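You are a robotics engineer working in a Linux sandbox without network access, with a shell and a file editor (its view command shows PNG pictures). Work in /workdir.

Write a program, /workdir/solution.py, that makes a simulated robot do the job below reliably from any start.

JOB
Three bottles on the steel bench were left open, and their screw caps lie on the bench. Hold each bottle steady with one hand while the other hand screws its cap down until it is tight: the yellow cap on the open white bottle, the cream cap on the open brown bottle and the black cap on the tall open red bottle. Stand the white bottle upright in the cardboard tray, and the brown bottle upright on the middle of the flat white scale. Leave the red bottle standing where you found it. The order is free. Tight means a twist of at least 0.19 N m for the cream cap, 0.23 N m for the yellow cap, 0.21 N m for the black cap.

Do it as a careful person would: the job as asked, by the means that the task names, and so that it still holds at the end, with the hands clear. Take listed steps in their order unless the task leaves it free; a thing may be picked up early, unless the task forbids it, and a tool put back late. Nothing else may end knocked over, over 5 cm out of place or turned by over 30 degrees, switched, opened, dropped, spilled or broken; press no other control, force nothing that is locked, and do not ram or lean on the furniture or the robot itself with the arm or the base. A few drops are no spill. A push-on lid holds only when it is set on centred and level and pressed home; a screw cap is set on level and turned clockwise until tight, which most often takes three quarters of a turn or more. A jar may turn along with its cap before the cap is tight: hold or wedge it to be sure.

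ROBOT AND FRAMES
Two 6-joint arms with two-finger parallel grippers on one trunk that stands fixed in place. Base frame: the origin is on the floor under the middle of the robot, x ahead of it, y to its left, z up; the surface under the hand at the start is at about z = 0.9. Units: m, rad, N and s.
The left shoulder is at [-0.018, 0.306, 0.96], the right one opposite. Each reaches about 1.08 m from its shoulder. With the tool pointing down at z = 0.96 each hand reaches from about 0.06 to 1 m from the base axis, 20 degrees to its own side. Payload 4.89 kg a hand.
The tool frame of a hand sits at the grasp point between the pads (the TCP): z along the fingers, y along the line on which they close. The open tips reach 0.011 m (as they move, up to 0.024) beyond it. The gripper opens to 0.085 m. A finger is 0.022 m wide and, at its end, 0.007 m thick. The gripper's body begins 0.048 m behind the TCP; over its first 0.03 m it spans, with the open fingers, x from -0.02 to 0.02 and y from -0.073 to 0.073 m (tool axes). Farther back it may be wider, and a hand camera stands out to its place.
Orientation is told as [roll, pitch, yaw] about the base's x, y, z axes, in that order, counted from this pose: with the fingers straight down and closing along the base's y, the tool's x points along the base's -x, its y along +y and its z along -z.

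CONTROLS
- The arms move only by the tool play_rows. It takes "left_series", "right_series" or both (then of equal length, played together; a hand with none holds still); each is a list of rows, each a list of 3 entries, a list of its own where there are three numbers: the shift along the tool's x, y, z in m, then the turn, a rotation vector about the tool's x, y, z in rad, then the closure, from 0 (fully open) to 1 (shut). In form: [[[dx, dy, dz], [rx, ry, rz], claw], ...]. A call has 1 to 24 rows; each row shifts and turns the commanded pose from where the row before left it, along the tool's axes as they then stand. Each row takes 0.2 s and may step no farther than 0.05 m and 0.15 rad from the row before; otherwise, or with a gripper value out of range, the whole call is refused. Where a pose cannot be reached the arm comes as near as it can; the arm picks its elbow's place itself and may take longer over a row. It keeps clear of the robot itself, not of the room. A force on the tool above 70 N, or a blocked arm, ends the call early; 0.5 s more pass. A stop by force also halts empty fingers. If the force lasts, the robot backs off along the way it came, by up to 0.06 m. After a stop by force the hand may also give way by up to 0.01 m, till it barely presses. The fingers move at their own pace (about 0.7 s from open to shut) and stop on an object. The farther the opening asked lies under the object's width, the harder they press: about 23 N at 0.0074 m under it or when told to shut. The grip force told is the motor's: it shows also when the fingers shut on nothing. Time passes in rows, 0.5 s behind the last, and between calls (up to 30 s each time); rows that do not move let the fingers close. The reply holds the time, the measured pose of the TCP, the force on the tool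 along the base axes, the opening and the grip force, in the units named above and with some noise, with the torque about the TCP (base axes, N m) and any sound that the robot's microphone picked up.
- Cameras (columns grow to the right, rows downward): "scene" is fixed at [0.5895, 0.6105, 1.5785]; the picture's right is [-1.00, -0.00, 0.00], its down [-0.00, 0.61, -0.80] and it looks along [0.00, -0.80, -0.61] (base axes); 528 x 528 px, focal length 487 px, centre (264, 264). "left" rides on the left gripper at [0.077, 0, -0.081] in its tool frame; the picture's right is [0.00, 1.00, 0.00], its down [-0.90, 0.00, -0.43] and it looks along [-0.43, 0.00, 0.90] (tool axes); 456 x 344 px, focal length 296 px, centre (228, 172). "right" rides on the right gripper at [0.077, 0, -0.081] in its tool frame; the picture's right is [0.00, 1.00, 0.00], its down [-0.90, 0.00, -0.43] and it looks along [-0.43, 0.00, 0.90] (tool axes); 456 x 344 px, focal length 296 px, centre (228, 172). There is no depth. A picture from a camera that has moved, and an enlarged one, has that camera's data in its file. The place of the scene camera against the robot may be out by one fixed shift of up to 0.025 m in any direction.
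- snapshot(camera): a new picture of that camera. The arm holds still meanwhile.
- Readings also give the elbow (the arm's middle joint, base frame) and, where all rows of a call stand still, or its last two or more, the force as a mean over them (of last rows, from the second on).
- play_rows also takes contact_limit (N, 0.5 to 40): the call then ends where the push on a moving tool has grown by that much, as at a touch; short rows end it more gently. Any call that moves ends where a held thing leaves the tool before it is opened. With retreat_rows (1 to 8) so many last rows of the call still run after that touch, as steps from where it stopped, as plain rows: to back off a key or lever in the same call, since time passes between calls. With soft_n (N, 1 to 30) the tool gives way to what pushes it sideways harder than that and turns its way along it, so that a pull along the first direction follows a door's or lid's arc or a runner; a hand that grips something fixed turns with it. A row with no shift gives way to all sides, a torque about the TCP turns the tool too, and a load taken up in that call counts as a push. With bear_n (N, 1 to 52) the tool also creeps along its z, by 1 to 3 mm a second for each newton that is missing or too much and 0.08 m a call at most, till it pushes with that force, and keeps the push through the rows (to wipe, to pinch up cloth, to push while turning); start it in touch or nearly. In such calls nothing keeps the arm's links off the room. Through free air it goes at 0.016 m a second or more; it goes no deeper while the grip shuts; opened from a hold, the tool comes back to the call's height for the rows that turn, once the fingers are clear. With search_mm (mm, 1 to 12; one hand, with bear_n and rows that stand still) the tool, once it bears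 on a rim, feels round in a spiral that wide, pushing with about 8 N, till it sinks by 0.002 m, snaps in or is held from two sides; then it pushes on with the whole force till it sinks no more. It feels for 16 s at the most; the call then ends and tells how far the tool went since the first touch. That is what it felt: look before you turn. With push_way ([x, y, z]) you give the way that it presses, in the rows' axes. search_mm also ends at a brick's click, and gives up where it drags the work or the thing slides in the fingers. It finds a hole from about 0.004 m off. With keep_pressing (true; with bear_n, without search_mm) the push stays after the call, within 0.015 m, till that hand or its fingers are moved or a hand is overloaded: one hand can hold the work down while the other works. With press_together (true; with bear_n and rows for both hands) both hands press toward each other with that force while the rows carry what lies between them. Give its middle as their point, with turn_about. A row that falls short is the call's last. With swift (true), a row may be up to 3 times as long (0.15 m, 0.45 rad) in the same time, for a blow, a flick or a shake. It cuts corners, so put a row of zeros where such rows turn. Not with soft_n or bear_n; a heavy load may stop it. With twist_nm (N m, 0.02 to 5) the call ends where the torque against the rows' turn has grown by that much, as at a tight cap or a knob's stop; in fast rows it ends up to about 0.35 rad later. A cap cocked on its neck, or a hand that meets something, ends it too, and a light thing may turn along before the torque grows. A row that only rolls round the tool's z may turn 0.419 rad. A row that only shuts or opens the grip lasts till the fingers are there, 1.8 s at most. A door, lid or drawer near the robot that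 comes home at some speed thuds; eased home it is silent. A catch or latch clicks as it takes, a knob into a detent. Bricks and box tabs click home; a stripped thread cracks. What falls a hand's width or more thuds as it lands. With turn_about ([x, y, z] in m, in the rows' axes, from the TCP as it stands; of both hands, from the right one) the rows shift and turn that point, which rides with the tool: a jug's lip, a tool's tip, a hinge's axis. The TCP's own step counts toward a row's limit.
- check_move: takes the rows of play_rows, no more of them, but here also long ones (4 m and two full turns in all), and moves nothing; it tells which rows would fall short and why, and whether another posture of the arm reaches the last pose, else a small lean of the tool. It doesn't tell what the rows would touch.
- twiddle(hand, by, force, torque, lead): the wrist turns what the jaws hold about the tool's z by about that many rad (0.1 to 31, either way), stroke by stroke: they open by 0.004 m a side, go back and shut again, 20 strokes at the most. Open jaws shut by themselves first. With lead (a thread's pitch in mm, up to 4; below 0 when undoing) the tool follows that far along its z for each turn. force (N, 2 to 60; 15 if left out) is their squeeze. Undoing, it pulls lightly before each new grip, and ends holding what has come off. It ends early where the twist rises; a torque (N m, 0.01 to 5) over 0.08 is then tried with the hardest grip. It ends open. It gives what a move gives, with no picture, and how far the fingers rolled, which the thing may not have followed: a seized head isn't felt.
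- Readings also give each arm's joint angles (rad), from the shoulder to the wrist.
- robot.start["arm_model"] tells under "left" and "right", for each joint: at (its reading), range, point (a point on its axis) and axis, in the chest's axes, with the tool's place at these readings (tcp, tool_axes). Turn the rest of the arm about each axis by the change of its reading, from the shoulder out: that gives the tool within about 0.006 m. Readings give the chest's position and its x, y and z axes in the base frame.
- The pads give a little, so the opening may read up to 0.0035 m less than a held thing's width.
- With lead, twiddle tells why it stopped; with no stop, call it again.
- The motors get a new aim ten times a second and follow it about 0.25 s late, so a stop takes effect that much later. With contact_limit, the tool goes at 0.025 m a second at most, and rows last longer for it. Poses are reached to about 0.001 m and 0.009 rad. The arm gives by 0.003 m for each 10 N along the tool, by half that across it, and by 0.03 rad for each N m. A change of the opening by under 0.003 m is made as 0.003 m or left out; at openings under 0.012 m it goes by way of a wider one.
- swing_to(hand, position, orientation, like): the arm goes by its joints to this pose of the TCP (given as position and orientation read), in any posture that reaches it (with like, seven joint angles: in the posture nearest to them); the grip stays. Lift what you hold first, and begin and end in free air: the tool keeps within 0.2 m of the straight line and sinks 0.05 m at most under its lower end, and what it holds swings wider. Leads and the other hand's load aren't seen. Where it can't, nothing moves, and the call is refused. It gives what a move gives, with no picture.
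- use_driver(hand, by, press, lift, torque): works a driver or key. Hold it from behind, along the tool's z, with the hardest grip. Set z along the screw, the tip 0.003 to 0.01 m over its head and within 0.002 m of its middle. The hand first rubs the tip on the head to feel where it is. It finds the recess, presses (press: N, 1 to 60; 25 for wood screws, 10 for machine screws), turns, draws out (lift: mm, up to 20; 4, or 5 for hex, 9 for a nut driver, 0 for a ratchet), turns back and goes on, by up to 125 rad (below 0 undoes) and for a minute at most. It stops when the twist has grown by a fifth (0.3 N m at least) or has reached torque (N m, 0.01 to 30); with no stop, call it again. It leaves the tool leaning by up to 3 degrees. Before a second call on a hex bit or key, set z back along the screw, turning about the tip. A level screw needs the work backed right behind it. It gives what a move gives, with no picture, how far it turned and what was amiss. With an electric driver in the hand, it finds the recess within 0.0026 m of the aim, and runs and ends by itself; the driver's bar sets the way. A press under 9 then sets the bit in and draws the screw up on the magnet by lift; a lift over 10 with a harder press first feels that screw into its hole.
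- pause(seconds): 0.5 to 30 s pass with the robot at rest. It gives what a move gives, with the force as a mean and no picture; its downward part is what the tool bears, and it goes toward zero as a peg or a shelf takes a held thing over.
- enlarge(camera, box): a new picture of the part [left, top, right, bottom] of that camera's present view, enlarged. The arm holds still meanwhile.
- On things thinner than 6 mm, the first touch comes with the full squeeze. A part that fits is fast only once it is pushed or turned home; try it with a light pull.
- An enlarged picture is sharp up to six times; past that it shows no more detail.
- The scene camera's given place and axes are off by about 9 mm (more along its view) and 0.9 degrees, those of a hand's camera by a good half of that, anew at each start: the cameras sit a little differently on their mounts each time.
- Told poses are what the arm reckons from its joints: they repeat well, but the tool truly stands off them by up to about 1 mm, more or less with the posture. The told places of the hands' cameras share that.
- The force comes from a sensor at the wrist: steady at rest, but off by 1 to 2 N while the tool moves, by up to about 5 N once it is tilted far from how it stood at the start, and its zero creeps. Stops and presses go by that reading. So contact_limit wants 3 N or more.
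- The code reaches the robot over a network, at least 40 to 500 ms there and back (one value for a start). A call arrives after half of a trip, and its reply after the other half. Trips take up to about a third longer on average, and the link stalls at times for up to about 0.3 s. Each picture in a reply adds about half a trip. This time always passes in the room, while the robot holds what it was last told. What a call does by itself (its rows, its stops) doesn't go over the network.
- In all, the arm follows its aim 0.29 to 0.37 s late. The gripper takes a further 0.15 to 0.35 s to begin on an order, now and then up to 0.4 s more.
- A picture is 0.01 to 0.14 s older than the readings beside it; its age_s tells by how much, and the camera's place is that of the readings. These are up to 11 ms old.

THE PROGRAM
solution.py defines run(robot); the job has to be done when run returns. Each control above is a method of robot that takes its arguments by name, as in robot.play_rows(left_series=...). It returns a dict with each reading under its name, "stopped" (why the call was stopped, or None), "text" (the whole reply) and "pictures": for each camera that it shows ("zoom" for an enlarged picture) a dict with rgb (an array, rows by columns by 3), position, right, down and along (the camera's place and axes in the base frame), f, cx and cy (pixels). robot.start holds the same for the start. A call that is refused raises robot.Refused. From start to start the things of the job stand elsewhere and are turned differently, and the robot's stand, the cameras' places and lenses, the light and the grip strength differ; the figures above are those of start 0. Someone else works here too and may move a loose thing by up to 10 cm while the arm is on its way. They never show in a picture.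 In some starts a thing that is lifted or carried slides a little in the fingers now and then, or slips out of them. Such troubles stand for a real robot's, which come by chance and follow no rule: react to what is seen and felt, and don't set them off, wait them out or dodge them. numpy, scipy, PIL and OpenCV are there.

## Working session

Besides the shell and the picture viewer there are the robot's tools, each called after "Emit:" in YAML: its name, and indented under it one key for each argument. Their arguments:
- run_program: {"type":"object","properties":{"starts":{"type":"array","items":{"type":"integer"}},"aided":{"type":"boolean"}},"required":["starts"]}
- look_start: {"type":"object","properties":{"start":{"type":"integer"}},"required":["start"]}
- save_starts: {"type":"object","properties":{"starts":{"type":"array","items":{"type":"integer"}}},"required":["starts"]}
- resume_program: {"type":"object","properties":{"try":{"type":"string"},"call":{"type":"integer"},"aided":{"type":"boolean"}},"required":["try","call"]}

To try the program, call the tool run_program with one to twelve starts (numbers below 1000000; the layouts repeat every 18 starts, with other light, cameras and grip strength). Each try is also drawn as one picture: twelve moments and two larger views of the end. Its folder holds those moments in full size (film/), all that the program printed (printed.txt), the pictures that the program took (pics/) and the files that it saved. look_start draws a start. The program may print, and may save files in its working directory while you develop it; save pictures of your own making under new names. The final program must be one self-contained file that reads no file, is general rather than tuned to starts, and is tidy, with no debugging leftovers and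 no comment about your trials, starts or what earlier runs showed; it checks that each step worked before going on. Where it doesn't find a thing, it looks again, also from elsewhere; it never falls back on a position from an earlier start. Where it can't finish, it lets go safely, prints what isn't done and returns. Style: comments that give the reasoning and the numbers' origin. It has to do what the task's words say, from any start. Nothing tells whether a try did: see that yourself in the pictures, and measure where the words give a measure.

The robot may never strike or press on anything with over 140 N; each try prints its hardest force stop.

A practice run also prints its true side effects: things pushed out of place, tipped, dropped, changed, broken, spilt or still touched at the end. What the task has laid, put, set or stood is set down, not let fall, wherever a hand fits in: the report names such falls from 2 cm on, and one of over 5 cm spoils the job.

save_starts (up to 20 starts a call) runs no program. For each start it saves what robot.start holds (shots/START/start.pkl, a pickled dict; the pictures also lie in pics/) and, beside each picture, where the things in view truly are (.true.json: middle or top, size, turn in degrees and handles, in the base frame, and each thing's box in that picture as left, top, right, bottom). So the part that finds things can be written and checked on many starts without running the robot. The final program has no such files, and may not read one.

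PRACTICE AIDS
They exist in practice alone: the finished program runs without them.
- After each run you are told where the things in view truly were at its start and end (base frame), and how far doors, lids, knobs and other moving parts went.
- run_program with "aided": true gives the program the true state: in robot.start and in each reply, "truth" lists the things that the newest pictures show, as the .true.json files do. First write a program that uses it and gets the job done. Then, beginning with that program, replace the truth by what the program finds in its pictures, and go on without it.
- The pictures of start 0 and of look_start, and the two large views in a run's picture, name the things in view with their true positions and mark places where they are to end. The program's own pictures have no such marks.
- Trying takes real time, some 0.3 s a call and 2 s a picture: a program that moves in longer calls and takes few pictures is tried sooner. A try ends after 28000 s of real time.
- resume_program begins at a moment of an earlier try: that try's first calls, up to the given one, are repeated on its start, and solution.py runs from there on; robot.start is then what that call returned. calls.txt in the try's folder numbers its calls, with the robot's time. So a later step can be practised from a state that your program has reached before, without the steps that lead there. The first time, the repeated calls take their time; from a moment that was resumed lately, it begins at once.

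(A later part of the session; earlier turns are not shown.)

```bash
cd /workdir; sed -n 36,56p dev/p2_vision.py; cat dev/p3_motion.py dev/p3b_eyes.py
```

```text
# with y counted outward from the open jaw's face, measured on pictures of the open hand.
PAD_EDGES = np.array([[(11, 1.25, 7), (11, 1.25, -27.6)], [(11, 6.45, 7), (11, 6.45, -27.6)],
                      [(11, 1.25, 7), (11, 6.45, 7)], [(7.6, 1.25, -27.6), (7.6, 6.45, -27.6)]])

# match runs up to 1 for an outline that has a clean edge all round, and seen is the share of the
# outline that is in view. points and normals are that part: base frame, and angles in the picture.
Sighting = namedtuple("Sighting", "place match seen points normals")
UNSEEN = Sighting(np.zeros(5), 0.0, 0.0, None, None)


def best_of(sightings):
    return max(sightings, key=lambda sighting: sighting.match, default=UNSEEN)


def ring(height, a, b=None, power=2):
    circle = heading((np.arange(48) + 0.5) * np.pi / 24).T
    flat = np.sign(circle) * np.abs(circle) ** (2 / power) * (a, b or a)
    return np.column_stack([flat, np.full(48, height)]) / 1000


def convex_parts(name, capped=False):


# ---------------------------------------------------------------------------------------------
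# Moving the arms clear of everything
# ---------------------------------------------------------------------------------------------

class Setback(Exception):
    """A step did not work out, so the job has to look again and plan anew."""


def sample(path, step, turn):
    """Poses along straight legs through the path, at most step (m) and turn (rad) apart."""
    poses = [np.asarray(path[0], float)]
    for a, b in itertools.pairwise(np.asarray(path, float)):
        count = max(np.linalg.norm(b[:3] - a[:3]) / step, np.linalg.norm(b[3:] - a[3:]) / turn, 1)
        poses.extend(np.linspace(a, b, int(np.ceil(count)) + 1)[1:])
    return np.array(poses)


NO_LOAD = np.zeros((0, 4))


class Hand:
    """One hand's latest readings, its camera's mount and what it holds."""

    def __init__(self, name, start):
        self.name = name
        self.linkage = Linkage(start["arm_model"][name], np.array(start["chest position"]))
        self.side = np.sign(self.linkage.base[1])
        self.claw = 0.0
        self.mount, self.calibrated = np.zeros(6), False
        self.read(start)
        self.take(None)

    def read(self, reply):
        position = np.array(reply[f"{self.name}_position"])
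        self.axes = Rotation.from_euler("xyz", reply[f"{self.name}_orientation"]).as_matrix() @ FINGERS_DOWN
        _, y, z = self.axes.T
        # The yaw is kept within half a turn of the arm's plane, as the last joint's angle is, so
        # that a straight leg between two poses never runs through that joint's stop.
        pan = self.facing(position - self.linkage.tool * z)
        yaw = pan + wrap(np.arctan2(-y[0], y[1]) - pan)
        self.pose = np.array([*position, yaw, np.arctan2(z[:2] @ heading(yaw), -z[2])])
        self.width = reply[f"{self.name}_gripper_width"]
        self.twist = reply[f"{self.name}_moment"][2]

    def take(self, name, load=NO_LOAD):
        """Note what the fingers have closed on. A thing that is only steadied is no load."""
        self.holds, self.load, self.taken_at = name, load, (self.pose, self.width)

    def still_holds(self):
        # Sliding along a bottle changes the opening by a tenth; on the neck it is half as wide.
        return self.holds is not None and abs(self.width / self.taken_at[1] - 1) < 0.15

    def check_hold(self):
        if self.holds and not self.still_holds():
            raise Setback(f"{TITLES[self.holds]} has left the fingers")

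    def shape(self):
        return np.vstack([hand_balls(self.width), self.load])

    def balls(self):
        return self.linkage.balls(self.pose, self.shape())

    def facing(self, xy):
        """The yaw at which the hand, reaching for this spot, has its last joint in the middle."""
        return float(self.linkage.pan(xy[:2])[0])


class Rig:
    """Both arms, and the things on the bench that they have to keep clear of."""

    # Things are known to about 3 mm, so no plan comes nearer than TIGHTEST. A way that stays
    # ROOMY off everything is as good as any.
    TIGHTEST = 0.005
    ROOMY = 0.045

    def __init__(self, robot):
        self.robot = robot
        self.hands = [Hand(name, robot.start) for name in ("left", "right")]
        self.places = {}
        self.turned = {}  # for each bottle whose cap is on, how far that has been turned
        self.fence = []

    def other(self, hand):
        return self.hands[1 - self.hands.index(hand)]

    def call(self, control, **options):
        try:
            reply = getattr(self.robot, control)(**options)
        except self.robot.Refused as refusal:
            raise Setback(f"{control} was refused: {refusal}") from refusal
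        if "left_position" in reply:
            for hand in self.hands:
                hand.read(reply)
        return reply

    def play(self, hand, rows, **options):
        """Play any number of rows, 24 a call; tell why they were stopped, if they were."""
        for first in range(0, len(rows), 24):
            reply = self.call("play_rows", **{f"{hand.name}_series": rows[first:first + 24]}, **options)
            if reply["stopped"]:
                return reply["stopped"]
        return None

    @staticmethod
    def rows(hand, poses):
        axes = frames(poses)
        axes[0] = hand.axes  # so that the first row also takes out any sideways tilt
        return [[(a.T @ (q[:3] - p[:3])).tolist(), Rotation.from_matrix(a.T @ b).as_rotvec().tolist(), hand.claw]
                for p, q, a, b in zip(poses, poses[1:], axes, axes[1:])]

    def reaches(self, hand, path):
        """Ask the robot whether it can follow the path, thinned out to the 24 rows of one call."""
        step = 0.1
        while len(poses := sample([hand.pose, *path], step, 3 * step)) > 25:
            step *= 1.2
        reply = self.call("check_move", **{f"{hand.name}_series": self.rows(hand, poses)})
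        return "fall short" not in reply["text"]

    def move(self, hand, *path, step=0.04, turn=0.14, **options):
        """Follow the path in rows just under the limits. With no stop asked for, the hand has to arrive."""
        poses = sample([hand.pose, *path], step, turn)
        stopped = self.play(hand, self.rows(hand, poses), **options)
        miss = np.abs(hand.pose - poses[-1])
        if not options and (miss[:3].max() > 0.006 or miss[3:].max() > 0.05):  # six times the arm's own error
            raise Setback(f"the {hand.name} hand fell short" + (f" ({stopped})" if stopped else ""))
        return stopped

    def settle(self, hand, pose):
        """One move ends about 1 mm and 0.01 rad off; where that matters, go again."""
        for _ in range(3):
            self.move(hand, pose, step=0.02)
            if np.linalg.norm((hand.pose - pose) * (1, 1, 1, 0, 0.1)) < 0.0007:
                break

    def jaws(self, hand, width):
        hand.claw = float(np.clip(1 - width / OPEN, 0, 1))
        self.play(hand, [[[0, 0, 0], [0, 0, 0], hand.claw]])

    def shut_on(self, hand, name, width):
        """Shut the fingers and check by the opening that they have the thing. The pads give up to 3.5 mm."""
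        self.jaws(hand, 0)
        if abs(hand.width - width) > (0.003 if name in CAPS else 0.006):
            raise Setback(f"the fingers did not close on {TITLES[name]}")

    def on_bench(self):
        """All things but the caps that are in a hand or on a bottle."""
        taken = [hand.holds for hand in self.hands] + [BOTTLES[name].cap for name in self.turned]
        return [*BOTTLES, "tray", "scale", *(cap for cap in CAPS if cap not in taken)]

    def solids(self, ignore=()):
        return [solid for name in self.on_bench() if name in self.places and name not in ignore
                for solid in prisms(name, self.places[name])]

    def fence_in(self):
        """Wall off what stands around the job's things and isn't looked for.

        Equipment and the wall begin right behind the tray and the scale, and there is a shelf to
        one side and a charger to the other. Blocks 2 m wide and high keep the arms from going more
        than 9 cm past the farthest thing's middle, or 27 and 35 cm past the outer ones, except
        over the front of the bench. The back one only ever gives way.
        """
        xy = np.array([place[:2] for place in self.places.values()])
        (near, right), (far, left) = xy.min(0), xy.max(0)
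        blocks = [(x, y, 0.0, 1.0, 1.0, 0.0, 2.0) for x, y in (
            (far + 1.09, 0.0), (near + 1.13, left + 1.27), (near + 1.13, right - 1.35))]
        self.fence = [max(blocks[0], self.fence[0]), *self.fence[1:]] if self.fence else blocks

    def room(self, hand, poses, shape=None, ignore=(), partner=None):
        """For each pose, the least gap in m to the things, the bench, the other arm and the arm's own limits.

        shape is the hand's balls and partner the other arm's, where they are not to be taken as
        they are now; an empty partner leaves that arm out.
        """
        shape = hand.shape() if shape is None else shape
        partner = self.other(hand).balls() if partner is None else partner
        poses, linkage = np.asarray(poses, float), hand.linkage
        centres, radii, slack = linkage.balls(poses.reshape(-1, 5), shape)
        gaps = distance(centres, self.solids(ignore) + self.fence) - radii
        # Finger ends and loads may come down to the bench. Its height is known exactly, so a gap
        # to it is worth 12 mm more than one to a thing.
        gaps[:, :linkage.BULKY] = np.minimum(gaps, centres[..., 2] - radii - BENCH + 0.012)[:, :linkage.BULKY]
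        if partner:
            for ball, radius in zip(partner[0][0], partner[1]):
                gaps = np.minimum(gaps, cdist(centres.reshape(-1, 3), [ball]).reshape(gaps.shape) - radii - radius)
        # The robot itself stops where the camera comes within about 2 cm of the forearm.
        forearm, body = linkage.FOREARM, slice(linkage.ARM, linkage.BULKY)
        own = np.linalg.norm(centres[:, forearm, None] - centres[:, None, body], axis=-1)
        own = (own - radii[forearm, None] - radii[body]).min((1, 2))
        return np.minimum.reduce([gaps.min(1), 2 * slack, 3 * (own - 0.021)]).reshape(poses.shape[:-1])

    def cost(self, hand, path, **options):
        """A path's length, weighed up to 40 times where it is tight. One that starts too tight may only ease."""
        poses = sample(path, 0.025, 0.15)
        room = self.room(hand, poses, **options)
        if room.min() < min(self.TIGHTEST, room[0] - 0.001):
            return np.inf
        steps = np.linalg.norm(np.diff(poses, axis=0) * (1, 1, 1, 0.15, 0.15), axis=1)
        return float(steps @ (1 + 40 * np.maximum(0, 1 - room[1:] / self.ROOMY) ** 2))

    def way(self, hand, goal, then=()):
        """The best path to the goal: straight, or over the bottles' tops and drawn in toward the shoulder."""
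        start = hand.pose
        paths = [[start, goal]]
        for high, inward in itertools.product((0.0, 1.17, 1.23, 1.29, 1.36), (0.0, 0.15, 0.3)):
            first, last = start.copy(), goal.copy()
            first[2] = last[2] = max(high, start[2], goal[2])
            ends = [np.append(p[:2] + inward * (hand.linkage.base[:2] - p[:2]), p[2:]) for p in (first, last)]
            middle = (ends[0] + ends[1]) / 2
            paths += [[start, *ends, goal], [start, first, middle, last, goal],
                      [start, first, ends[1], goal], [start, ends[0], last, goal]]
        costs = np.array([self.cost(hand, path) for path in paths])
        for index in np.unique(costs.round(3), return_index=True)[1][:5]:
            if costs[index] < np.inf and self.reaches(hand, [*paths[index][1:], *then]):
                return paths[index][1:]
        return None

    def travel(self, hand, goal):
        path = self.way(hand, goal)
        if path is None:
            raise Setback(f"the {hand.name} hand has no clear way")
        self.move(hand, *path)

    def park(self, hand):
        """Put the hand high up on its own side, out of the other arm's way."""
        rest = np.array([0.38, hand.side * 0.42, 1.3, 0.0, 0.0])
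        if np.abs(hand.pose - rest).max() > 0.02:
            self.travel(hand, rest)


# ---------------------------------------------------------------------------------------------
# Keeping track of where things are
# ---------------------------------------------------------------------------------------------

# The match from which a sighting counts: between what the thing's own outline and what clutter
# scores in a picture from above. It is lower for the dark things, as the bench is dark too.
SURE = {"white": 0.45, "brown": 0.36, "red": 0.45, "tray": 0.47, "scale": 0.47,
        "yellow": 0.5, "cream": 0.48, "black": 0.4}
FAINT = 0.72  # this share of it is enough to confirm a thing where it is expected
MOVED = 0.025  # two views differ by up to 1 cm, so a shift this large means that the thing was moved
WORKPLACE, WORKPLACE_RADIUS = np.array([0.72, 0.0]), 0.62  # all of the bench that the hands reach
# Where the left hand looks over the bench from (x, y, yaw, lean), 44 cm up; mirrored for the
# right one. The later ones see what the bottles hide from the first.
VANTAGES = ((0.58, 0.22, -0.12, 0.0), (0.36, 0.22, 0.0, 0.0), (0.5, 0.02, -0.6, 0.15),
            (0.45, 0.38, -0.5, 0.3), (0.45, 0.3, 0.4, 0.1))
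HOVER = 0.075  # the TCP's height over a bottle's mouth from which the camera sees it past a held cap
# The tilts at which a fallen thing comes to lie: flat, or with its shoulder on the tray's rim.
LYING = {name: (QUARTER,) for name in CAPS} | {"white": (QUARTER, 1.25), "brown": (QUARTER,), "red": ()}


def mouth(name, place):
    return on_axis(place, BOTTLES[name].height)


class Eyes(Rig):
    """Looks with the hand cameras and keeps the places up to date."""

    def __init__(self, robot):
        super().__init__(robot)
        self.unseen = set()  # what the last survey missed
        self.upset = set()  # what may have fallen over in a setback

    def view(self, hand, picture=None):
        picture = picture or self.call("snapshot", camera=hand.name)["pictures"][hand.name]
        arms = []
        for arm in self.hands:  # a held cap hides things, whereas a held bottle is there to be seen
            centres, radii, _ = arm.linkage.balls(arm.pose, arm.shape() if arm.holds in CAPS else hand_balls(arm.width))
            arms.append(np.column_stack([centres[0], radii]))
        return View(picture, hand.mount, np.vstack(arms))

    def sight(self, poses, point, ignore):
        """For each pose, by how much the camera's line of sight to the point clears the other things."""
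        eyes = poses[:, :3] + frames(poses) @ CAMERA
        return distance(np.linspace(eyes, np.broadcast_to(point, eyes.shape), 8), self.solids(ignore)).min(0)

    def resting(self, name, xy, yaw=0.0, tilt=0.0):
        """The place of a thing that has its middle over this spot, on whatever is there."""
        if name not in LOOSE:
            return np.array([*xy[:2], yaw, 0.0, 0.0])
        thing = LOOSE[name]
        floor = max((height for base, height in (("tray", TRAY_FLOOR), ("scale", SCALE_TOP))
                     if base in self.places and outside(base, self.places[base], xy[:2]) < 0), default=0.0)
        foot = xy[:2] - thing.height / 2 * np.sin(tilt) * heading(yaw)
        return np.array([*foot, yaw, floor + thing.radius * abs(np.sin(tilt)), tilt])

    def fit(self, view, name, xy, reach, yaws, tilt):
        place = self.resting(name, xy, yaws.mean(), tilt)
        return view.fit(name, convex_parts(name, name in self.turned), place, self.solids([name]), reach, yaws)

    def refit(self, view, name):
        """The best sighting within 12 mm and 8 degrees of the known place."""
        place = self.places[name]
        xy = on_axis(place, LOOSE[name].height / 2) if name in LOOSE else place
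        return self.fit(view, name, xy, 0.012, place[2] + np.radians((-8, -4, 0, 4, 8)), place[4])

    def find(self, view, name, centre, reach):
        """The best sighting within reach of the centre; of an upset thing also lying near its last place."""
        # With each tilt goes how far the colour can mislead: a cap's rim pins it down, whereas the
        # coloured part of a lying bottle may be at either end.
        searches = [(0.0, centre, reach, 0.0 if name in CAPS else 0.04)]
        if name in self.upset and name in self.places:
            searches += [(tilt, self.places[name], 0.3, 0.012 if name in CAPS else 0.07) for tilt in LYING[name]]
        return best_of(self.fit(view, name, xy, leeway, np.radians(np.arange(-86.25, 270 if tilt else 90, 7.5)), tilt)
                       for tilt, centre, reach, leeway in searches
                       for xy in view.candidates(name, tilt, centre, reach, self.solids([name]))[:4])

    def go_to_look(self, hand, pose):
        try:
            self.travel(hand, pose)
        except Setback:
            self.park(self.other(hand))
            self.travel(hand, pose)

    def view_from(self, hand, vantage):
        x, y, yaw, lean = vantage
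        with contextlib.suppress(Setback):
            self.go_to_look(hand, np.array([x, hand.side * y, 1.34, hand.side * yaw, lean]))
        return self.view(hand)

    def first_views(self):
        """The start's pictures and one more for each hand, with the cameras' shifts taken out."""
        views = [self.view(hand, self.robot.start["pictures"][hand.name]) for hand in self.hands]
        for hand, earlier in zip(self.hands, views[:]):
            views.append(self.view_from(hand, VANTAGES[0]))
            hand.mount[:3] = views[-1].pad_offset(hand.pose, hand.axes, hand.width, earlier)
            for view in (earlier, views[-1]):
                view.aim(hand.mount)
        return views

    def survey(self, views=None):
        """Look for everything afresh, from one vantage after another until nothing is missing."""
        best = {}
        for vantage in VANTAGES:
            views = views or [self.view_from(hand, vantage) for hand in self.hands]
            for name, view in itertools.product(self.on_bench(), views):
                sighting = self.find(view, name, WORKPLACE, WORKPLACE_RADIUS)
                if sighting.match > best.get(name, SURE[name]):
                    best[name], self.places[name] = sighting.match, sighting.place
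            self.unseen, views = set(self.on_bench()) - set(best), None
            if not self.unseen:
                break
        if self.places:
            self.fence_in()

    def locate(self, view, name, enough):
        """Refit a thing; if that matches less than enough, search as far as someone may have moved it."""
        place, sighting = self.places[name], self.refit(view, name)
        if sighting.match >= enough:
            return sighting
        rival = self.find(view, name, place, 0.13)
        # Among the many places searched, clutter may outdo a dim thing by a little. So a rival
        # has to be better by a margin, which is in full from 4 cm off.
        return rival if rival.match > sighting.match + min(0.12, 3 * apart(rival.place, place)) else sighting

    def notice(self, view, targets):
        """Update the targets' places, and any other's that has plainly moved; tell the largest shift."""
        # A level view tells depth too poorly for a search; it can only confirm.
        from_above = view.axes[2, 2] < -0.4
        farthest = 0.0
        for name in sorted(self.places.keys() & self.on_bench() if from_above else targets, key=list(SURE).index):
            enough = SURE[name] * (1 if name in targets else FAINT) if from_above else 0.0
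            sighting = self.locate(view, name, enough)
            if name in targets and sighting.match < FAINT * SURE[name]:
                raise Setback(f"{TITLES[name]} is not where it was")
            shift = apart(sighting.place, self.places[name])
            if name in targets or (shift > MOVED and sighting.match > 1.15 * SURE[name] and sighting.seen > 0.7):
                self.places[name], farthest = sighting.place, max(farthest, shift)
                self.unseen.discard(name)
        self.fence_in()
        return farthest

    def look(self, hand, *targets):
        return self.notice(self.view(hand), targets)

    def watch(self, *targets):
        """Go and look at things from high up, and again from elsewhere if they are hidden or have moved."""
        hands = sorted(self.hands, key=lambda hand: apart(self.places[targets[0]], hand.linkage.base))
        for aside, hand in itertools.product((0.0, 0.5, -0.5), hands):
            # The hand stays 15 cm short, or within its easy reach of 62 cm, and leans so that the
            # camera, which is 7 cm behind it, 50 cm up and looks 0.45 rad ahead, aims at the thing.
            xy = self.places[targets[0]][:2]
            way = xy - hand.linkage.base[:2]
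            bearing, off = np.arctan2(way[1], way[0]) + aside, max(0.15, np.linalg.norm(way) - 0.62)
            lean = max(0.0, np.arctan2(off + 0.07, 0.5) - 0.45)
            with contextlib.suppress(Setback):
                self.go_to_look(hand, np.array([*(xy - off * heading(bearing)), 1.33, bearing, lean]))
                if self.look(hand, *targets) < MOVED:
                    return
        raise Setback(f"{' and '.join(TITLES[name] for name in targets)} cannot be made out")

    def hovering(self, hand, name, turns):
        """Poses over a bottle's mouth at these turns of the hand, and the room and sight that each has."""
        top = mouth(name, self.places[name])
        poses = np.array([[*top[:2], top[2] + HOVER, hand.facing(top) + turn, 0] for turn in turns])
        return poses, np.minimum(self.room(hand, poses), self.sight(poses, top, [name])).clip(max=0.03)

    def calibrate(self, hand, name):
        """Once for each hand, look at a bottle from opposite sides to learn how the camera is turned.

        A cap has only about 2 mm of play over a neck, which half a degree would use up.
        """
        for _ in range(0 if hand.calibrated else 3):
            turns = np.linspace(-1.0, 1.0, 9)
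            sides = [self.hovering(hand, name, turns + side * QUARTER) for side in (-1, 1)]
            index = (np.minimum(sides[0][1], sides[1][1]) - 0.003 * np.abs(turns)).argmax()
            looks = []
            for poses, _ in sides:
                self.travel(hand, poses[index])
                view = self.view(hand)
                if self.notice(view, [name]) > 0.014:  # more than a turned camera can explain
                    break
                looks.append((view, self.refit(view, name)))
            if len(looks) == 2 and all(sighting.match for _, sighting in looks):
                hand.mount, self.places[name][:2] = turned_mount(looks, hand.mount)
                hand.calibrated = True
                return
```

```bash
cd /workdir; sed -n 1,330p dev/p4_job.py
```

```text
# ---------------------------------------------------------------------------------------------
# Taking things up and putting them down
# ---------------------------------------------------------------------------------------------

# The fingers' middle line crosses the thing's axis at height over its foot, depth beyond the TCP.
# lean is the hand's while the thing stands upright, and width the thing's between the pads.
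Grip = namedtuple("Grip", "height depth lean width")


def pinch(height, lean, width):
    """A grip with the finger ends, which then reach 5 mm past the axis; their corner dips as they lean."""
    return Grip(height + 0.01 * abs(np.sin(lean)), 0.0185, lean, width)


def cap_grip(cap, lean=0.0):
    """The tips stay 4 mm off the bench, and so clear of the bottle's shoulder when the cap is down."""
    return pinch(0.009, lean, 2 * CAPS[cap].radius)


def grip_pose(grip, place, yaw):
    return withdrawn(np.array([*on_axis(place, grip.height), yaw, grip.lean - place[4]]), grip.depth)


def opening(width):
    """1 cm to spare on each side, so that the open fingers take no more room than they need."""
    return min(OPEN, width + 0.02)


def stand_off(pose):
    """Where a hand is clear of what it takes at this pose: level behind a bottle, else up along the fingers."""
    return shifted(pose, up=0.01, back=0.075) if pose[4] > 0.8 else withdrawn(pose, 0.06)


class Handling(Eyes):
    """Picks up caps, sets things down and stands up what has fallen over."""

    def __init__(self, robot):
        super().__init__(robot)
        self.origins = {}  # where each thing was first lifted from
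        self.upturned = set()  # caps that seem to lie on their heads

    def lift_hold(self, hand, name, width):
        self.shut_on(hand, name, width)
        self.origins.setdefault(name, self.places[name])
        hand.take(name, load_balls(name, self.places[name], hand.pose))

    def reach_down(self, hand, name, pose):
        """Come down on a low thing by feel, in case a finger lands on it or on something beside it."""
        self.settle(hand, withdrawn(pose, 0.035))
        if self.move(hand, pose, step=0.005, contact_limit=8):
            raise Setback(f"the fingers met something beside {TITLES[name]}")

    def let_go(self, hand):
        hand.take(None)
        self.jaws(hand, opening(hand.width))
        self.move(hand, stand_off(hand.pose), step=0.02)

    def plumb(self, hand, grip):
        """A bottle that has turned in the fingers would topple when let go, so turn it upright as far as there is room."""
        name, pivot = hand.holds, withdrawn(hand.pose, -grip.depth)
        tilt = self.view(hand).held_tilt(convex_parts(name, name in self.turned), pivot[:3], grip.height, pivot[3])
        for share in (1.0, 0.8, 0.6, 0.4) if tilt else ():
            pose = withdrawn(pivot + [0, 0, 0.01, 0, share * tilt], grip.depth)
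            low = shifted(pose, up=-0.04)
            room = self.room(hand, [pose, low, stand_off(low)], hand_balls(opening(grip.width)), [name])
            if room.min() > self.TIGHTEST and self.reaches(hand, [pose, low]):
                self.move(hand, pose, turn=0.1)
                return

    def set_down(self, hand, grip, place):
        """Lower what the hand holds over this place until it touches, and only then let go."""
        name, height = hand.holds, grip_pose(grip, place, 0.0)[2]
        if name in BOTTLES and not place[4]:
            self.plumb(hand, grip)
        # Feel on past the scale's height, in case that is gone. A touch 45 mm early is more than
        # a slide in the fingers can explain, and less than the tray's rim.
        low = shifted(hand.pose, up=height - SCALE_TOP - 0.006 - hand.pose[2])
        if not self.move(hand, low, step=0.004, contact_limit=5) or hand.pose[2] > height + 0.045:
            raise Setback(f"{TITLES[name]} did not come down where it should")
        self.places[name] = place
        self.let_go(hand)

    def grip_room(self, hand, name, grip, place, yaws):
        """The poses for a grip at these yaws, and the room that the open hand has on its way in to each."""
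        poses = np.array([grip_pose(grip, place, yaw) for yaw in yaws])
        ways = np.array([np.linspace(pose, stand_off(pose), 3) for pose in poses])
        return poses, self.room(hand, ways, hand_balls(opening(grip.width)), [name], ()).min(1)

    def free_spot(self, name, room_at):
        """The nearest spot to the thing's origin where room_at gives 2 cm, or None.

        Only the bench between the job's things is known to be bare, and to be there at all.
        """
        hull = ConvexHull([place[:2] for place in self.places.values()]).equations
        origin = self.origins.get(name, self.places[name])[:2]
        for reach in (0.0, 0.04, 0.06, 0.08, 0.11, 0.14, 0.18):
            spots = [xy for xy in origin + reach * heading(np.arange(16 if reach else 1) * np.pi / 8).T
                     if (hull[:, :2] @ xy + hull[:, 2]).max() < 0.035 and not self.resting(name, xy)[3]]
            rooms = [room_at(xy) for xy in spots]
            if max(rooms, default=0.0) > 0.02:
                return spots[np.argmax(rooms)]
        return None

    def cap_pose(self, hand, cap, place, lean):
        """The pose for taking a cap that has the most room and sight of it, and that room."""
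        grip, yaws = cap_grip(cap, lean), hand.facing(place) + np.radians(np.arange(-150, 151, 10))
        poses = np.array([grip_pose(grip, place, yaw) for yaw in yaws])
        ways = np.array([[withdrawn(pose, by) for by in (0, 0.03, 0.06, 0.09, 0.15)] for pose in poses])
        room = np.minimum(self.room(hand, ways, hand_balls(opening(grip.width)), [cap]).min(1),
                          self.sight(ways[:, 2], on_axis(place, CAPS[cap].height), [cap]))
        best = (room.clip(max=0.03) - 0.002 * np.abs(yaws)).argmax()
        return poses[best], room[best]

    def pick_cap(self, hand, cap):
        """Take a cap from straight above if there is room, else leaning away from what is in the way."""
        leans = np.radians((0, 20, 30, 40))
        for _ in range(5):
            self.stand_up(cap)
            self.park(self.other(hand))
            poses, rooms = zip(*(self.cap_pose(hand, cap, self.places[cap], lean) for lean in leans))
            best = 0 if rooms[0] >= 0.012 else np.minimum(rooms, 0.02).argmax()
            if rooms[best] < self.TIGHTEST:
                raise Setback(f"there is no room to take {TITLES[cap]}")
            grip = cap_grip(cap, leans[best])
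            self.jaws(hand, opening(grip.width))
            self.travel(hand, stand_off(poses[best]))
            if self.look(hand, cap) < 0.005:
                self.reach_down(hand, cap, grip_pose(grip, self.places[cap], poses[best][3]))
                self.lift_hold(hand, cap, grip.width)
                return grip
        raise Setback(f"{TITLES[cap]} is not seen twice in one place")

    def put_cap(self, hand):
        """Put a cap down where it can be taken again from straight above."""
        cap, lean = hand.holds, hand.taken_at[0][4]
        xy = self.free_spot(cap, lambda xy: self.cap_pose(hand, cap, self.resting(cap, xy), 0.0)[1])
        if xy is None:
            raise Setback(f"there is no free spot for {TITLES[cap]}")
        place = self.resting(cap, xy)
        self.travel(hand, shifted(self.cap_pose(hand, cap, place, lean)[0], up=0.015))
        self.set_down(hand, cap_grip(cap, lean), place)

    def fetch_cap(self, hand, cap):
        """End with the cap held in line with the tool, since the wrist is to turn it about that axis."""
        for _ in range(3):
            grip = self.pick_cap(hand, cap)
            self.move(hand, shifted(hand.pose, up=0.012 if grip.lean else 0.05), step=0.02)
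            hand.check_hold()
            if not grip.lean:
                return
            self.put_cap(hand)
        raise Setback(f"{TITLES[cap]} cannot be taken from straight above")

    def turning_grips(self, name):
        """Grips for turning a thing over, each with the tilt that it is to be put down at, the best first.

        A hand that leans back over a lying thing and swings forward by a quarter turn stands it
        up. Where it can't reach for that, it first lays the thing down nearer and pointing away.
        """
        if name in BOTTLES:
            # At its middle a bottle doesn't pivot by its weight; 8 mm keep the hand's body off it.
            # At more than 70 degrees of lean the wrist would come down on the bench.
            grip, standing = Grip(0.09, 0.008, 0.0, 0.067), (62, 70)
        else:
            grip, standing = cap_grip(name, np.pi / 4), (45,)
        if not self.places[name][4]:  # a cap on its head is laid on its side first
            return [(grip._replace(lean=-np.pi / 4), -QUARTER)]
        return ([(grip._replace(lean=np.radians(lean)), 0.0) for lean in standing]
                + [(grip._replace(lean=np.radians(lean)), QUARTER) for lean in (90, 120, 60)])

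    def turning_room(self, hand, name, grip, tilt, load, xy):
        """The room for putting a thing down on this spot, and for standing it up from there if it is to lie."""
        yaw = hand.facing(xy)
        end = grip_pose(grip, self.resting(name, xy, yaw, tilt), yaw)
        poses = [end, stand_off(end), shifted(end, up=0.05)]
        if tilt > 0:
            poses.append(grip_pose(self.turning_grips(name)[0][0], self.resting(name, xy, yaw, tilt), yaw))
        return self.room(hand, poses, np.vstack([hand_balls(opening(grip.width)), load]), [name], ()).min()

    def plan_turn(self, name):
        place = self.places[name]
        hands = sorted(self.hands, key=lambda hand: apart(place, hand.linkage.base))
        for (grip, tilt), hand in itertools.product(self.turning_grips(name), hands):
            facing = hand.facing(place)
            yaws = facing + (wrap(place[2:3] - facing) if place[4] else np.radians((0, -40, 40, -80, 80)))
            starts, room = self.grip_room(hand, name, grip, place, yaws)
            start = starts[room.clip(max=0.03).argmax()]
            if room.max() > self.TIGHTEST:
                load = load_balls(name, place, start)
                xy = self.free_spot(name, functools.partial(self.turning_room, hand, name, grip, tilt, load))
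                if xy is not None:
                    return hand, grip, start, xy, tilt
        raise Setback(f"{TITLES[name]} has fallen over where it cannot be stood up")

    def stand_up(self, name):
        """Stand a thing up if it lies on its side or its head."""
        for _ in range(10):
            before = self.places[name]
            if not before[4] and name not in self.upturned:
                return
            hand, grip, start, xy, tilt = self.plan_turn(name)
            self.park(self.other(hand))
            self.jaws(hand, opening(grip.width))
            clear = max(0.06, LOOSE[name].height / 2)  # enough to see all of it, and to swing it upright
            self.travel(hand, withdrawn(start, clear))
            if self.look(hand, name) > 0.006:
                continue
            self.reach_down(hand, name, grip_pose(grip, self.places[name], start[3] + wrap(self.places[name][2] - before[2])))
            self.lift_hold(hand, name, grip.width)
            self.move(hand, shifted(hand.pose, up=clear), step=0.02)
            yaw = hand.facing(xy)
            place = self.resting(name, xy, yaw, tilt)
            self.travel(hand, shifted(grip_pose(grip, place, yaw), up=0.03))
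            hand.check_hold()
            self.set_down(hand, grip, place)
            # What was taken for the top of a cap on its head is its open end.
            self.places[name] = self.resting(name, xy, yaw, abs(tilt))
            self.upturned.discard(name)
        raise Setback(f"{TITLES[name]} cannot be stood up")


# ---------------------------------------------------------------------------------------------
# Carrying bottles
# ---------------------------------------------------------------------------------------------

class Carrying(Handling):
    """Carries a bottle upright and low, so that one that slips out stays standing."""

    def __init__(self, robot):
        super().__init__(robot)
        self.tight = set()
        self.random = np.random.default_rng(0)

    def carry_grips(self, name):
        """By the top from above, or from the side by the body just over its middle, where it hangs steady."""
        bottle = BOTTLES[name]
        top = 2 * (CAPS[bottle.cap].radius if name in self.turned else bottle.neck)
        loose = name in self.turned and name not in self.tight
        grips = [pinch(bottle.height - 0.007, np.radians(lean), top) for lean in (0, 20, 35) if not loose]
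        if name != "red":
            height = 0.136 if name == "white" else 0.11  # the white one above its waist, clear of the tray's rim
            grips += [Grip(height, 0.0035, np.radians(lean), 0.067) for lean in (55, 63)]
        return grips

    def low_path(self, name, grip, corners):
        """A path through the corners that steps up over the tray and the scale; and how long it is that high.

        A bottle that slides down in the fingers must not scrape, since that turns it between the
        pads: 3 cm allow for that. From a grip by its top it would be out after 14 mm anyway.
        """
        poses = sample(corners, 0.02, 0.3)
        under = np.zeros(len(poses))
        for base, top in (("scale", SCALE_TOP), ("tray", TRAY_RIM)):
            if base in self.places:
                under[outside(base, self.places[base], poses[:, :2]) < BOTTLES[name].radius + 0.04] = top
        poses[:, 2] = corners[0][2] - self.places[name][3] + under + (0.03 if grip.width > 0.05 else 0.014)
        bends = np.linalg.norm(np.diff(poses, 2, axis=0), axis=1) > 1e-6
        return poses[np.concatenate([[True], bends, [True]])], (under > SCALE_TOP).sum()

    def carry_path(self, hand, name, grip, target):
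        """The cheapest way to carry with this hand and grip: (cost, poses from taking to putting down)."""
        place, spread = self.places[name], np.radians(np.arange(-80, 81, 10))
        starts, start_room = self.grip_room(hand, name, grip, place, hand.facing(place) + spread)
        if name in NOT_ROUND:
            ends, end_room = self.grip_room(hand, name, grip, target, starts[:, 3] + wrap(target[2] - place[2]))
            pairs = zip(starts, ends, np.minimum(start_room, end_room))
        else:
            ends, end_room = self.grip_room(hand, name, grip, target, hand.facing(target) + spread)
            pairs = [(a, b, min(u, v)) for a, u in zip(starts, start_room) for b, v in zip(ends, end_room)]
        pairs = sorted((pair for pair in pairs if pair[2] > self.TIGHTEST),
                       key=lambda pair: 0.006 * abs(pair[0][3] - pair[1][3]) - min(pair[2], 0.04))[:24]
        shape = np.vstack([hand_balls(grip.width), load_balls(name, place, starts[0])])
        best = (np.inf, None)
        # Each pair is tried straight, then with bends at random to get round the other bottles.
        for attempt in range(96 if pairs else 0):
            start, end, room = pairs[attempt % len(pairs)]
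            via = (start + end) / 2
            if attempt >= len(pairs):
                via += self.random.normal(size=5) * (0.06, 0.06, 0, 0.3, 0)
            path, high = self.low_path(name, grip, [start, via, end])
            cost = 6 * max(0, 1 - room / self.ROOMY) ** 2 + 0.1 * high
            if cost + 1.3 * apart(start, end) < best[0]:
                cost += self.cost(hand, path, shape=shape, ignore=[name, "scale", "tray"], partner=())
                if cost < best[0] and self.room(hand, path, hand_balls(grip.width), [name], ()).min() > 0:
                    best = (cost, [start, *path, end])
        return best

    def plan_carry(self, name, target):
        """All (hand, grip, path) that do it, the best first. A grip by the top is less safe and costs extra."""
        plans = []
        for hand, grip in itertools.product(self.hands, self.carry_grips(name)):
            cost, path = self.carry_path(hand, name, grip, target)
            if path:
                plans.append((cost + 1.5 * (grip.width < 0.05), hand, grip, path))
        return [plan[1:] for plan in sorted(plans, key=lambda plan: plan[0])]

    def approach(self, name, target):
        """Bring an open hand up to the bottle, by the first plan that the robot can follow to its end."""
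        for hand, grip, path in self.plan_carry(name, target):
            self.park(self.other(hand))
            self.jaws(hand, opening(grip.width))
            way = self.way(hand, stand_off(path[0]), [*path, stand_off(path[-1])])
            if way:
                self.move(hand, *way)
                return hand, grip, path
        raise Setback(f"there is no clear way to carry {TITLES[name]}")

    def haul(self, hand, grip, path, target):
        """Lift gently, carry at 0.1 m/s and set down."""
        try:
            for poses, step in ((path[1:2], 0.01), (path[2:-1], 0.02)):
                self.move(hand, *poses, step=step, turn=0.1)
                hand.check_hold()
            self.set_down(hand, grip, target)
        except Setback:
            if hand.still_holds():  # take it back to where it is known to stand safely
                poses = sample(path[1:-1], 0.02, 0.1)
                passed = np.linalg.norm(poses[:, :2] - hand.pose[:2], axis=1).argmin()
                self.move(hand, *poses[passed::-1], step=0.02)
            raise

    def carry(self, name, target):
        vouched = False
        for _ in range(4):
            self.stand_up(name)
            hand, grip, path = self.approach(name, target)
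            before = self.places[name]
            try:
```

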